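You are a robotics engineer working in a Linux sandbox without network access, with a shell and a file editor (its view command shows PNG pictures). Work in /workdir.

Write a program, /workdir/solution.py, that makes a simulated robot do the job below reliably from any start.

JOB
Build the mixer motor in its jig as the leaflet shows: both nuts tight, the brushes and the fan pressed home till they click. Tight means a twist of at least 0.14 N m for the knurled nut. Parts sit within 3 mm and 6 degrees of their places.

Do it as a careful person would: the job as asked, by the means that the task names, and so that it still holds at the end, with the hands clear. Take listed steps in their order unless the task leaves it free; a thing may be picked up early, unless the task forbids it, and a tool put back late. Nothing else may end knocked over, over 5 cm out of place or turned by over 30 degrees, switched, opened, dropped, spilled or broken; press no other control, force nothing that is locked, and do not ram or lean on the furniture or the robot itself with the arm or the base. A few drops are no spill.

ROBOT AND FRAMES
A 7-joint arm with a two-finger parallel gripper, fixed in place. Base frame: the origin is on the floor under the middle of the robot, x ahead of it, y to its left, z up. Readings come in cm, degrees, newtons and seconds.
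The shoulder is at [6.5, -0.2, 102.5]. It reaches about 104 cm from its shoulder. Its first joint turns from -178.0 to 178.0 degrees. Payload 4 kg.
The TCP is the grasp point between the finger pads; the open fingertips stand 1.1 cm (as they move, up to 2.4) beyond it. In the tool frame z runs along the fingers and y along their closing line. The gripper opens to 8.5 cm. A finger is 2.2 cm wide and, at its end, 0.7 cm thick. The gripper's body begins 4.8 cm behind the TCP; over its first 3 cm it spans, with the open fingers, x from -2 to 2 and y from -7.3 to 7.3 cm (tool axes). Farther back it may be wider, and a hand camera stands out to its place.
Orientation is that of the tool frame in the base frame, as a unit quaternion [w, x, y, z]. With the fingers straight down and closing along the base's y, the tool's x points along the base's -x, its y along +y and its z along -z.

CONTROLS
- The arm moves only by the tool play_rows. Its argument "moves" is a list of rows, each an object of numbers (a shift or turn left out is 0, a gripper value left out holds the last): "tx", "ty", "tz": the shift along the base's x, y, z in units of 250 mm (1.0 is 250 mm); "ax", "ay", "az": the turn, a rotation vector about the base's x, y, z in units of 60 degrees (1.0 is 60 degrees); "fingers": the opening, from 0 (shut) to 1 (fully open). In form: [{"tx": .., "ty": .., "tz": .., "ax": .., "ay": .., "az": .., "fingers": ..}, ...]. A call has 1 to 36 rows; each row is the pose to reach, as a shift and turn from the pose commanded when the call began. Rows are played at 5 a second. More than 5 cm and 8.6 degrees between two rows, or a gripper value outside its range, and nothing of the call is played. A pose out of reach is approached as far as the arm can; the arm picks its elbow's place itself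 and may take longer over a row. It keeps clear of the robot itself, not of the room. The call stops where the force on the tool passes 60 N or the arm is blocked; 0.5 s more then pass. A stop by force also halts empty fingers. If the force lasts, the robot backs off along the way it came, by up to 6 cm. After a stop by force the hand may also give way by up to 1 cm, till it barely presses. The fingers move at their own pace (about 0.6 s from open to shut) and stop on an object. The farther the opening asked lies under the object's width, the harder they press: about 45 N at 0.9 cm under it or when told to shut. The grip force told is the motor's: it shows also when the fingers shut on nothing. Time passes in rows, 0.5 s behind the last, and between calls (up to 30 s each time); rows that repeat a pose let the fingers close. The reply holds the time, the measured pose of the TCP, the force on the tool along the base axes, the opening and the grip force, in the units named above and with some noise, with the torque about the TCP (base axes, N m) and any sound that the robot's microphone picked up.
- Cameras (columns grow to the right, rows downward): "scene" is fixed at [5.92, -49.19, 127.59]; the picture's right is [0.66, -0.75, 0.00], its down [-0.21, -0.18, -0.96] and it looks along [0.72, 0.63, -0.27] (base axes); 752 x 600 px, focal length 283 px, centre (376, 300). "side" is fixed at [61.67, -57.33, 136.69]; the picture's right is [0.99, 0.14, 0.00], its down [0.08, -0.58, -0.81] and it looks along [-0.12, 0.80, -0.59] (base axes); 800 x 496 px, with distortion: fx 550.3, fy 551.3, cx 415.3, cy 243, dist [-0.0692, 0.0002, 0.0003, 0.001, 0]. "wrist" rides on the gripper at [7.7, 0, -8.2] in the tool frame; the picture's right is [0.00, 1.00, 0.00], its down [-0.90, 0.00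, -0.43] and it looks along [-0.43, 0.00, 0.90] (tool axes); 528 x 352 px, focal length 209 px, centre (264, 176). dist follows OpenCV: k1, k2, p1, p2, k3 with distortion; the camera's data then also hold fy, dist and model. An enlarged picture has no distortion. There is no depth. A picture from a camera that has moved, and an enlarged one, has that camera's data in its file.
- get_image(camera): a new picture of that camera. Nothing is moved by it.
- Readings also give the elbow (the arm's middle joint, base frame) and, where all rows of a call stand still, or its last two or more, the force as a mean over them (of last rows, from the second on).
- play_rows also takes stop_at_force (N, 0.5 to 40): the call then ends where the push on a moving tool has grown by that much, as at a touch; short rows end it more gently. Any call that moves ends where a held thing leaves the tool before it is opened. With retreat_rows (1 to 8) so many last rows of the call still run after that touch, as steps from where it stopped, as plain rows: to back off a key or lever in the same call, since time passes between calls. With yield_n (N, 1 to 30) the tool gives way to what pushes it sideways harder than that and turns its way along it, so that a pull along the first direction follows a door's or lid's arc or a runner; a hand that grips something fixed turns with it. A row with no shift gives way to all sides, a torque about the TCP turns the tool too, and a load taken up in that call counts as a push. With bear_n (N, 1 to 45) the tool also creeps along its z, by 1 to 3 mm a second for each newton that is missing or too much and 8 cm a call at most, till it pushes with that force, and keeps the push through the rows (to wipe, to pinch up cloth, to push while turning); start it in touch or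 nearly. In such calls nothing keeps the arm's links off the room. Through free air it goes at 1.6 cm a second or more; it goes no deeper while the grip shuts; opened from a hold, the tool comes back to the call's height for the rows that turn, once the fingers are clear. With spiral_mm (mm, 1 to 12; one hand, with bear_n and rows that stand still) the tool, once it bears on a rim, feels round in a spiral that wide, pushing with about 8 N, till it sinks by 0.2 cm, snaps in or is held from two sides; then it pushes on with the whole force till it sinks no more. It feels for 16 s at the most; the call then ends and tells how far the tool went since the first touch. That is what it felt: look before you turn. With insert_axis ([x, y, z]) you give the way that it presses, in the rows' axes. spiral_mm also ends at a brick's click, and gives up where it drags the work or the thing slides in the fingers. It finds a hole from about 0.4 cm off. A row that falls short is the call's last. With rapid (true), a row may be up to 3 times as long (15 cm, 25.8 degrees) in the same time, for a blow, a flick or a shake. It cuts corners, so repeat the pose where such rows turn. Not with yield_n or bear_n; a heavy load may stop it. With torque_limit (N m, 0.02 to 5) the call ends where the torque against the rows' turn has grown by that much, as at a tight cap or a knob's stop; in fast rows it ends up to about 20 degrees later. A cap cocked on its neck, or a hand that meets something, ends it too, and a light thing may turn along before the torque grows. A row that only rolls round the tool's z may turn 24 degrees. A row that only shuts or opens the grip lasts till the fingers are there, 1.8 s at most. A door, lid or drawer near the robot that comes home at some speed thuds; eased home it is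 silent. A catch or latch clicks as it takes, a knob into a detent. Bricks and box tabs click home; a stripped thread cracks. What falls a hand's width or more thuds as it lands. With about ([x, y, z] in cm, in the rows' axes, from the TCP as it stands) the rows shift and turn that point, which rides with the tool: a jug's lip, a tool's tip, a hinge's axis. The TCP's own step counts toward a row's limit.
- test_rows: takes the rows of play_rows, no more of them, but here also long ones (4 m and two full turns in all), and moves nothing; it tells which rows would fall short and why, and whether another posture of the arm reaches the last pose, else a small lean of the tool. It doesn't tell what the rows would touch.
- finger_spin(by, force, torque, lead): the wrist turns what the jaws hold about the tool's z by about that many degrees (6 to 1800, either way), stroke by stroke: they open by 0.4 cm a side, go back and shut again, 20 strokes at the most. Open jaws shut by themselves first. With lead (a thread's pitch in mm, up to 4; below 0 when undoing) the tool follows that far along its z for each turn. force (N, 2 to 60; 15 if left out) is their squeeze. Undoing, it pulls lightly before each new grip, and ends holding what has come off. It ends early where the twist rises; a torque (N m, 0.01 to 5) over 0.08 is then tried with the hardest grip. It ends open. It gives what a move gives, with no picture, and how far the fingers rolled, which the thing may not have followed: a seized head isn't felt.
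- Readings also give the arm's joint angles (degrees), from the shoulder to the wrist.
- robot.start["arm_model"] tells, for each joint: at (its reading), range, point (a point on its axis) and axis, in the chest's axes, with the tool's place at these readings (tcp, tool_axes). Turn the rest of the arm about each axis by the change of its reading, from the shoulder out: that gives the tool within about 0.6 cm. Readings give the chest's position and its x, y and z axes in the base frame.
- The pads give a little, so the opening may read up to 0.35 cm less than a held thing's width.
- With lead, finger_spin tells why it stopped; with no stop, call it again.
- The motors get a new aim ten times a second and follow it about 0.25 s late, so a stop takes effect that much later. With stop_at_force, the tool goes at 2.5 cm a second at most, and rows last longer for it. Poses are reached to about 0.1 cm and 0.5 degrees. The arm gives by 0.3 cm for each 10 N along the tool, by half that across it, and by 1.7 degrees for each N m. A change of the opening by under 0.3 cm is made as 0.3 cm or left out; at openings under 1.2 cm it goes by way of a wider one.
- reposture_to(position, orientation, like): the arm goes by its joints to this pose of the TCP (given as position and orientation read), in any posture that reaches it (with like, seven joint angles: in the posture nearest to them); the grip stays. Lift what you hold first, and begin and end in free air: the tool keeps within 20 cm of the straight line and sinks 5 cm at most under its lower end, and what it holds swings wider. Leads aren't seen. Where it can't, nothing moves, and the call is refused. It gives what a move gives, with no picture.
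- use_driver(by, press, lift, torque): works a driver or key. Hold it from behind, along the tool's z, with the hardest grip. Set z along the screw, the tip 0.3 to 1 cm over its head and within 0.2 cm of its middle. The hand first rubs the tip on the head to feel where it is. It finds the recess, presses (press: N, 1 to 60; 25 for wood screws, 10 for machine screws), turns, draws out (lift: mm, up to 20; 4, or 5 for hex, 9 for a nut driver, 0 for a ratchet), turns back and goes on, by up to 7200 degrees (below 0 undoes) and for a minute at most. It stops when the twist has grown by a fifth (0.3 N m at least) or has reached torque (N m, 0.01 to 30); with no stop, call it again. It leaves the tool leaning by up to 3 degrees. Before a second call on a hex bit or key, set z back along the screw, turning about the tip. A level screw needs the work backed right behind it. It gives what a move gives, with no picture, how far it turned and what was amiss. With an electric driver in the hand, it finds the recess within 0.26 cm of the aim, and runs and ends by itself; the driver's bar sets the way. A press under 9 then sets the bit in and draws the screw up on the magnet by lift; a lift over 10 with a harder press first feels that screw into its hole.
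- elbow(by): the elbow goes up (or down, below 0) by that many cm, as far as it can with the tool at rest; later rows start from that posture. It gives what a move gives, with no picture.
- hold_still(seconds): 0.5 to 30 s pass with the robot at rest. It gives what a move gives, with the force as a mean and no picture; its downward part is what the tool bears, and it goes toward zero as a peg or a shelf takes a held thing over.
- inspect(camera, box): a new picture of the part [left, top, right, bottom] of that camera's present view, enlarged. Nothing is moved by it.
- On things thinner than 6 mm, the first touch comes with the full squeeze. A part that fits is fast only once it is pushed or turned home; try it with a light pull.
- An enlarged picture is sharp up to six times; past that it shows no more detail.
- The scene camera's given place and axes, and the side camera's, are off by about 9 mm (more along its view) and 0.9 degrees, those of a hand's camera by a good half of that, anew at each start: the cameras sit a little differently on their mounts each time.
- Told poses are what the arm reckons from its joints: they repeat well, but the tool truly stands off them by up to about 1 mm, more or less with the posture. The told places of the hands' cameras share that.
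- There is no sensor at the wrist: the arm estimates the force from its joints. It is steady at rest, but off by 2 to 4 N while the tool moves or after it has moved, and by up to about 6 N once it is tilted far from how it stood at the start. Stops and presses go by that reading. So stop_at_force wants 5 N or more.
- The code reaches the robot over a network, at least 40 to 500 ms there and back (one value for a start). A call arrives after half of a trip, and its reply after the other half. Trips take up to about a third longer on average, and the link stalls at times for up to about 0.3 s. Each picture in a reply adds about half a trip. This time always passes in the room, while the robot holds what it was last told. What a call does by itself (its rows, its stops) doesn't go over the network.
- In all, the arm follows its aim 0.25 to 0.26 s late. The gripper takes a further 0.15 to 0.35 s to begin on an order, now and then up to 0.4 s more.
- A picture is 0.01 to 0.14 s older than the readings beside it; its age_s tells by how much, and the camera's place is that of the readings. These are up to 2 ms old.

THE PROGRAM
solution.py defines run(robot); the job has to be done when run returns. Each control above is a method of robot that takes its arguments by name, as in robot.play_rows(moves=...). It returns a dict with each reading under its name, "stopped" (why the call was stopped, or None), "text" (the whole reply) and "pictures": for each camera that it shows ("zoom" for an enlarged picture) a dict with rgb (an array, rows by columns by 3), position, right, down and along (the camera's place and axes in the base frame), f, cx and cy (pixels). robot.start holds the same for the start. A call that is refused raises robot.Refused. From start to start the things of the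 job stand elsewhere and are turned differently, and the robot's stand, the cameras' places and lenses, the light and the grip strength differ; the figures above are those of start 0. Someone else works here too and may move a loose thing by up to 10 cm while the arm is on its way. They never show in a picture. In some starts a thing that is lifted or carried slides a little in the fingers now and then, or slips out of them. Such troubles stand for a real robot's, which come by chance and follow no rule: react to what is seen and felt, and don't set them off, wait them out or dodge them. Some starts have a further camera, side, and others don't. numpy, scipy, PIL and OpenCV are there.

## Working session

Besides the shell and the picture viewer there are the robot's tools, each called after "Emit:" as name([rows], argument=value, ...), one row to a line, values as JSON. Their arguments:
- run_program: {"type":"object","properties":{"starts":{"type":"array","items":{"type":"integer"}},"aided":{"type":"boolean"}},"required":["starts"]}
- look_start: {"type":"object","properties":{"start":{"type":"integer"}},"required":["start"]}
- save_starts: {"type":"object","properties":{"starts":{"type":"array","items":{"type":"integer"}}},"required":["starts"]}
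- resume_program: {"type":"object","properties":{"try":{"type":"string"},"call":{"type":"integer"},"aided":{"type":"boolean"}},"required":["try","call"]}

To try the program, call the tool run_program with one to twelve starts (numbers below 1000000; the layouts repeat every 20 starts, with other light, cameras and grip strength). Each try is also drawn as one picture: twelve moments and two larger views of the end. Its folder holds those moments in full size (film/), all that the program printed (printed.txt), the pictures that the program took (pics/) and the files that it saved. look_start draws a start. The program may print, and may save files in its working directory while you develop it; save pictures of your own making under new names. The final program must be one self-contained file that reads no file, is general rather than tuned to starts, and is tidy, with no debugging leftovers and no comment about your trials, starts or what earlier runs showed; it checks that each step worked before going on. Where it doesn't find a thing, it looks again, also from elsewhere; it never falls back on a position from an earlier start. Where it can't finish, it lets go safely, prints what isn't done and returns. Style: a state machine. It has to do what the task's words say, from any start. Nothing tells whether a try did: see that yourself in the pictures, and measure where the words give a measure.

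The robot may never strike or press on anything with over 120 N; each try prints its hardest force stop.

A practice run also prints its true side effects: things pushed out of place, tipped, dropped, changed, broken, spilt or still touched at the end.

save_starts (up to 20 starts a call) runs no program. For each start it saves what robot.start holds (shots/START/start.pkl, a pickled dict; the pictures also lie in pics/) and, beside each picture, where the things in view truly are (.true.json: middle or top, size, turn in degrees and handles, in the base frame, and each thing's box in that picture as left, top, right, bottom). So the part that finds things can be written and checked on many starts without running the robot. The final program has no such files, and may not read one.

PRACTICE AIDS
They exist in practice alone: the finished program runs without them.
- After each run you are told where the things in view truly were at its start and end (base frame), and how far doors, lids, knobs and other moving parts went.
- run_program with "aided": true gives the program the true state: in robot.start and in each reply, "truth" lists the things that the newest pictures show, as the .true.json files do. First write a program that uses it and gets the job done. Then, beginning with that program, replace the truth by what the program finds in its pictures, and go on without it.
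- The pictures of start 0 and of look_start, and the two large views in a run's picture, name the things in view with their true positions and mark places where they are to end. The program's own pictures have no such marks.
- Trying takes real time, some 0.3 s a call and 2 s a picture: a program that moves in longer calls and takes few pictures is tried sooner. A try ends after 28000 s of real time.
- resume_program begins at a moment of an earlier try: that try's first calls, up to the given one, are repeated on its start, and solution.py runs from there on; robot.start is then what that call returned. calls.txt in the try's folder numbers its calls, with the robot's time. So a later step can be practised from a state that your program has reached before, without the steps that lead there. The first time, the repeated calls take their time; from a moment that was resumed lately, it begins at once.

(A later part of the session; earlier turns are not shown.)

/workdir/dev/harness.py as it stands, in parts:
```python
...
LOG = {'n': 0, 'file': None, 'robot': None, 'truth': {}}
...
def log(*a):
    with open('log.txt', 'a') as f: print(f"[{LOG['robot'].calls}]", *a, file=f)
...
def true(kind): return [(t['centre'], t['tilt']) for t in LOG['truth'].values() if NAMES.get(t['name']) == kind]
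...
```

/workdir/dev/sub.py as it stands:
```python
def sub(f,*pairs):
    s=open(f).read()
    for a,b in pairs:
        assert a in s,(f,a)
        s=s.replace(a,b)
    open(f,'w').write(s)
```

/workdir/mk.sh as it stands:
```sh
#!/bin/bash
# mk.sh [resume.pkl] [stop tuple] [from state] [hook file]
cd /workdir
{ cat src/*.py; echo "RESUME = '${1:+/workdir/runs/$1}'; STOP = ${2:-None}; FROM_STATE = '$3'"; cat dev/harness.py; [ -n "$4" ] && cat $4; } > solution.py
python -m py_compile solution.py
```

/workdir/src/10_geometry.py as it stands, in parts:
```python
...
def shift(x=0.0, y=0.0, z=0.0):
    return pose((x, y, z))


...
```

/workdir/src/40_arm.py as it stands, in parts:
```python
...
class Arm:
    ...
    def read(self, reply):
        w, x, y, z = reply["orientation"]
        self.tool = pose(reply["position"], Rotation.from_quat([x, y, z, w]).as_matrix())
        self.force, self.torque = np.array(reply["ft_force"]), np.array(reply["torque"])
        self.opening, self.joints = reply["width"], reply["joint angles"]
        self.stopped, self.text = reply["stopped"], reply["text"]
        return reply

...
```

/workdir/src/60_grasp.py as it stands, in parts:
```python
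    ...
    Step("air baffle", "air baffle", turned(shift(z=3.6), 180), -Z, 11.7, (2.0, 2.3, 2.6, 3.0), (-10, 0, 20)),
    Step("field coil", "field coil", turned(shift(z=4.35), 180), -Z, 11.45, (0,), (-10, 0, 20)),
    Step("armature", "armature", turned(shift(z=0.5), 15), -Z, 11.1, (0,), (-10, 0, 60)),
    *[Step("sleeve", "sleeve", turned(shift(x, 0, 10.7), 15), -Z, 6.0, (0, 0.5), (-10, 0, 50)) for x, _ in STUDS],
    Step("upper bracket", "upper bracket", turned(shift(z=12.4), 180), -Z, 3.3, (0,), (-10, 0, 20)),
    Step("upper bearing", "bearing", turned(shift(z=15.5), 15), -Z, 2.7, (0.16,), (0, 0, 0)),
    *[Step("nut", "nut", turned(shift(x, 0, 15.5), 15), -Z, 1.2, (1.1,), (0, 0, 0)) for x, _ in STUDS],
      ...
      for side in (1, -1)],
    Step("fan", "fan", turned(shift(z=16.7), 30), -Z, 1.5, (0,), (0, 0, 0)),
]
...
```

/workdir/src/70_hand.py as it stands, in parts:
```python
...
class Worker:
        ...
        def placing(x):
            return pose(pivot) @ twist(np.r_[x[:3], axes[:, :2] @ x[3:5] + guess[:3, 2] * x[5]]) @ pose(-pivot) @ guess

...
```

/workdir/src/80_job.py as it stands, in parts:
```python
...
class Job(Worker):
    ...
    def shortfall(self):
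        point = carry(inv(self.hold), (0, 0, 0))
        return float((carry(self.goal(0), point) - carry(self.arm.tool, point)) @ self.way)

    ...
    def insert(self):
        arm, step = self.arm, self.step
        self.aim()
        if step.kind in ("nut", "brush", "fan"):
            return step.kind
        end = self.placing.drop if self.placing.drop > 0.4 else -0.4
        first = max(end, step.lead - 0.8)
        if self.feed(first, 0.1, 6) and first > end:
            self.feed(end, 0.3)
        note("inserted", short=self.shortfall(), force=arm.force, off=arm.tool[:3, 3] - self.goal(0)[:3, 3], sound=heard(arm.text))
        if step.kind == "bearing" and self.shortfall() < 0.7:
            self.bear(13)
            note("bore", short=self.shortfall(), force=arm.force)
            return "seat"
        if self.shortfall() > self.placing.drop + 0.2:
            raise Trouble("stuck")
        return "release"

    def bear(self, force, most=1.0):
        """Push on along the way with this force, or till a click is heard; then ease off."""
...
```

```bash
cd /workdir; ./lg 018 "in hand\|pre-grasp\|located\|anchor" 170
```

```text
[128] == locate air baffle t=0
[133] grasp cost=0.79 pitch=0 hold=[0.   0.   2.71] polar=[ 55.14  65.68  74.67   0.01   0.   -37.26]
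[140] closed width=6.09 want=6.10 force=[-2.8 -2.4  0.4] err=[-0.06  0.04 -0.02]
[143] placing cost=0.77 drop=3.00 polar=[29.85 50.45 79.24  0.27 -0.06 60.05]
[150] aimed errs=[0.08 0.09 0.06 0.02]
[152] inserted short=3.05 force=[-0.2 -2.  -1.4] off=[-0.04 -0.06  3.05] sound=[]
[160] verified air baffle share 0.67 at [49.7  25.1  77.54] moved [-0.05 -0.05  0.03] rot [-0.45  0.1   0.07] TRUE [49.8, 24.9, 77.5] tilt 0 local=[ 0.05 -0.05  3.63] til
[160] == locate field coil t=37
[165] grasp cost=0.03 pitch=0 hold=[0.  0.  5.7] polar=[39.66 61.69 77.7  -0.    0.   39.58]
[171] closed width=5.53 want=5.50 force=[-0.5 -0.2  0.6] err=[0.01 0.   0.01]
[174] placing cost=0.02 drop=0 polar=[29.91 50.45 83.09 -0.19 -0.1  59.11]
[180] aimed errs=[0.07 0.07 0.03]
[183] inserted short=-0.09 force=[-2.7 -2.9  0.4] off=[ 0.01 -0.01 -0.09] sound=[]
[191] verified field coil share 0.67 at [49.76 25.12 80.79] moved [ 0.01 -0.02 -0.22] rot [-0.15 -0.21 -0.06] TRUE [49.8, 24.9, 80.9] tilt 0 local=[0.03 0.02 4.13] tilt=0
[191] == locate armature t=81
[196] grasp cost=3.91 pitch=60 hold=[-0.41  1.52 13.41] polar=[ 55.8   76.42  75.32  31.38 -10.93 -81.02]
[200] closed width=2.36 want=2.38 force=[-0.4 -0.3  1.5] err=[ 0.03 -0.05  0.06]
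[203] placing cost=0.24 drop=0 polar=[ 30.76  49.08  87.03 -31.   -51.52 -31.1 ]
[212] aimed errs=[0.15 0.12 0.08 0.18 0.12]
[215] inserted short=0.31 force=[-0.2 -3.8 -0.8] off=[ 0.09 -0.07  0.31] sound=[]
[215] Traceback (most recent call last):
  File "solution.py", line 1473, in run
    state = job.advance(state) if hasattr(job, 'advance') else getattr(job, state)()
                                                               ~~~~~~~~~~~~~~~~~~~^^
  File "solution.py", line 1313, in insert
    raise Trouble("stuck")
<run_path>.Trouble: stuck
```

```bash
cd /workdir; python - <<'E'
exec(open('dev/sub.py').read())
sub('src/60_grasp.py',('shift(z=0.5), 15), -Z, 11.1','shift(z=0.85), 15), -Z, 10.7'),('shift(z=4.35), 180), -Z, 11.45','shift(z=4.27), 180), -Z, 11.5'),('shift(x, 0, 10.7), 15), -Z, 6.0','shift(x, 0, 10.55), 15), -Z, 6.15'),
('-Z, 3.3, (0,)','-Z, 3.7, (0,)'),('-Z, 2.7, (0.16,)','-Z, 3.05, (0.16,)'),('shift(z=16.7), 30)','shift(z=17.05), 30)'))
sub('src/80_job.py',('if self.shortfall() > self.placing.drop + 0.2:','if self.shortfall() > self.placing.drop + 0.45:'))
E
cat > dev/h_t.py <<'E'
def hook(job, state):
    arm = job.arm; arm.read(arm.robot.hold_still(seconds=0.5)); arm.aim = arm.tool; LOG['robot'].calls = 216
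    job.placing = job.placing._replace(home=shift(z=0.35) @ job.placing.home)
    job.bear(10); log(true('armature'))
    return 'release'
E
ls runs/018_start0/s*_4_*; ./mk.sh 018_start0/s0204_4_insert.pkl None "" dev/h_t.py
```

```text
runs/018_start0/s0191_4_locate.pkl
runs/018_start0/s0196_4_pick.pkl
runs/018_start0/s0202_4_bring.pkl
runs/018_start0/s0205_4_insert.pkl
```

Emit:
resume_program(try="runs/018_start0", call=215, aided=true)

```text
start 0: the program crashed; ended at 376 s after 0 calls; force stops 0; side effects: mix armature is still touched; picture: runs/019_start0/film.png
truly, at the start (base frame, cm): lower bracket middle [65.4, 28.6, 80.3], turned -40.0 degrees; sealed bearing middle [48.6, 6.5, 73.7], turned -92.0 degrees; mixer armature middle [45.2, 65.8, 73.8], turned 61.0 degrees; air baffle middle [43.6, 53.8, 72.8], turned 18.0 degrees; field coil middle [53.5, 39.3, 75.6], turned -100.0 degrees; upper bracket middle [41.6, 28.5, 73.7], turned -44.0 degrees; sealed bearing middle [48.4, 0.5, 73.7], turned -92.0 degrees; spacer sleeve middle [65.8, 19.4, 74.1], turned -167.0 degrees; spacer sleeve middle [57.8, 27.0, 74.1], turned -179.0 degrees; knurled nut middle [77.9, -7.8, 72.8], turned -47.0 degrees; carbon brush middle [65.5, 6.0, 72.7], turned -93.0 degrees; knurled nut middle [48.3, -12.9, 72.8], turned 24.0 degrees; carbon brush middle [62.4, -4.5, 72.7], turned -75.0 degrees; cooling fan middle [57.1, -10.6, 72.8], turned 50.0 degrees; drilled block middle [55.8, 55.0, 73.2], turned -90.0 degrees
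truly, at the end (base frame, cm): lower bracket middle [49.8, 25.0, 81.3], turned -90.0 degrees; sealed bearing middle [49.8, 25.0, 75.1], turned 30.0 degrees; mixer armature middle [49.8, 25.0, 82.7], turned 74.0 degrees; air baffle middle [49.8, 24.9, 77.5], turned 90.0 degrees; field coil middle [49.8, 25.0, 80.9], turned -90.0 degrees; upper bracket middle [41.6, 28.5, 73.7], turned -44.0 degrees; sealed bearing middle [48.4, 0.5, 73.7], turned -92.0 degrees; spacer sleeve middle [65.8, 19.4, 74.1], turned -167.0 degrees; spacer sleeve middle [57.8, 27.0, 74.1], turned -179.0 degrees; knurled nut middle [77.9, -7.8, 72.8], turned -47.0 degrees; carbon brush middle [65.5, 6.0, 72.7], turned -93.0 degrees; knurled nut middle [48.3, -12.9, 72.8], turned 24.0 degrees; carbon brush middle [62.4, -4.5, 72.7], turned -75.0 degrees; cooling fan middle [57.1, -10.6, 72.8], turned 50.0 degrees; parts board middle [44.9, 0.6, 73.0], turned -92.0 degrees; drilled block middle [55.8, 55.0, 73.2], turned -90.0 degrees
Traceback (most recent call last):
  File "solution.py", line 1463, in run
    job, state, r.calls = U(open(RESUME, 'rb')).load()
                            ~~~~^^^^^^^^^^^^^^
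FileNotFoundError: [Errno 2] No such file or directory: '/workdir/runs/018_start0/s0204_4_insert.pkl'
```

```bash
cd /workdir; ./lg 019 "in hand\|pre-grasp\|located\|anchor" 200
```

```text
grep: /workdir/runs/019_start0/log.txt: No such file or directory
```

```bash
cd /workdir; ./mk.sh 018_start0/s0205_4_insert.pkl None "" dev/h_t.py
```

```text
(no output)
```

Emit:
resume_program(try="runs/018_start0", call=215, aided=true)

```text
start 0: the program ran to its end; ended at 430 s after 34 calls; force stops 0; side effects: mix spacer1 is still touched; picture: runs/020_start0/film.png
truly, at the start (base frame, cm): lower bracket middle [65.4, 28.6, 80.3], turned -40.0 degrees; sealed bearing middle [48.6, 6.5, 73.7], turned -92.0 degrees; mixer armature middle [45.2, 65.8, 73.8], turned 61.0 degrees; air baffle middle [43.6, 53.8, 72.8], turned 18.0 degrees; field coil middle [53.5, 39.3, 75.6], turned -100.0 degrees; upper bracket middle [41.6, 28.5, 73.7], turned -44.0 degrees; sealed bearing middle [48.4, 0.5, 73.7], turned -92.0 degrees; spacer sleeve middle [65.8, 19.4, 74.1], turned -167.0 degrees; spacer sleeve middle [57.8, 27.0, 74.1], turned -179.0 degrees; knurled nut middle [77.9, -7.8, 72.8], turned -47.0 degrees; carbon brush middle [65.5, 6.0, 72.7], turned -93.0 degrees; knurled nut middle [48.3, -12.9, 72.8], turned 24.0 degrees; carbon brush middle [62.4, -4.5, 72.7], turned -75.0 degrees; cooling fan middle [57.1, -10.6, 72.8], turned 50.0 degrees; drilled block middle [55.8, 55.0, 73.2], turned -90.0 degrees
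truly, at the end (base frame, cm): lower bracket middle [49.8, 25.0, 81.3], turned -90.0 degrees; mixer armature middle [49.8, 25.0, 82.6], turned 74.0 degrees; air baffle middle [49.8, 24.9, 77.5], turned 90.0 degrees; field coil middle [49.8, 25.0, 80.9], turned -90.0 degrees; upper bracket middle [41.6, 28.5, 73.7], turned -44.0 degrees; sealed bearing middle [48.4, 0.5, 73.7], turned -92.0 degrees; spacer sleeve middle [65.8, 19.4, 74.1], turned -167.0 degrees; spacer sleeve middle [49.9, 21.2, 91.7], turned -150.0 degrees; knurled nut middle [77.9, -7.8, 72.8], turned -47.0 degrees; carbon brush middle [65.5, 6.0, 72.7], turned -93.0 degrees; knurled nut middle [48.3, -12.9, 72.8], turned 24.0 degrees; carbon brush middle [62.4, -4.5, 72.7], turned -75.0 degrees; cooling fan middle [57.1, -10.6, 72.8], turned 50.0 degrees; parts board middle [44.9, 0.6, 73.0], turned -92.0 degrees; leaflet middle [85.3, 25.1, 85.3], turned -91.0 degrees; drilled block middle [55.8, 55.0, 73.2], turned -90.0 degrees
done 5 insert
```

```bash
cd /workdir; ./lg 020 "in hand\|pre-grasp\|located\|anchor" 200
```

```text
[217] push short=0.01 force=[-1.  -4.1  4. ] sound=[]
[218] push short=0.03 force=[-2.2 -5.1  9.8] sound=[]
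[219] [([49.8, 25.0, 82.7], 0)]
[227] verified armature share 0.56 at [49.74 25.18 82.69] moved [-0.01  0.04 -0.07] rot [0.22 0.08 0.  ] TRUE [49.8, 25.0, 82.6] tilt 0 local=[-0.08 -0.02  0.78] tilt=0.25
[227] == locate sleeve t=16
[232] grasp cost=0.09 pitch=0 hold=[0.   0.   4.29] polar=[27.58 58.4  76.29 -0.   -0.    0.  ]
[238] closed width=1.24 want=1.20 force=[-1.  -2.   0.9] err=[-0.04 -0.03  0.02]
[241] placing cost=0.10 drop=0 polar=[25.93 48.64 87.9  -0.42  0.13 30.09]
[247] aimed errs=[0.02 0.03 0.04]
[249] inserted short=5.98 force=[-0.7 -0.3 -0.2] off=[ 0.   -0.03  5.98] sound=[]
[249] Traceback (most recent call last):
  File "solution.py", line 1473, in run
    state = job.advance(state) if hasattr(job, 'advance') else getattr(job, state)()
                                                               ~~~~~~~~~~~~~~~~~~~^^
  File "solution.py", line 1313, in insert
    raise Trouble("stuck")
<run_path>.Trouble: stuck
```

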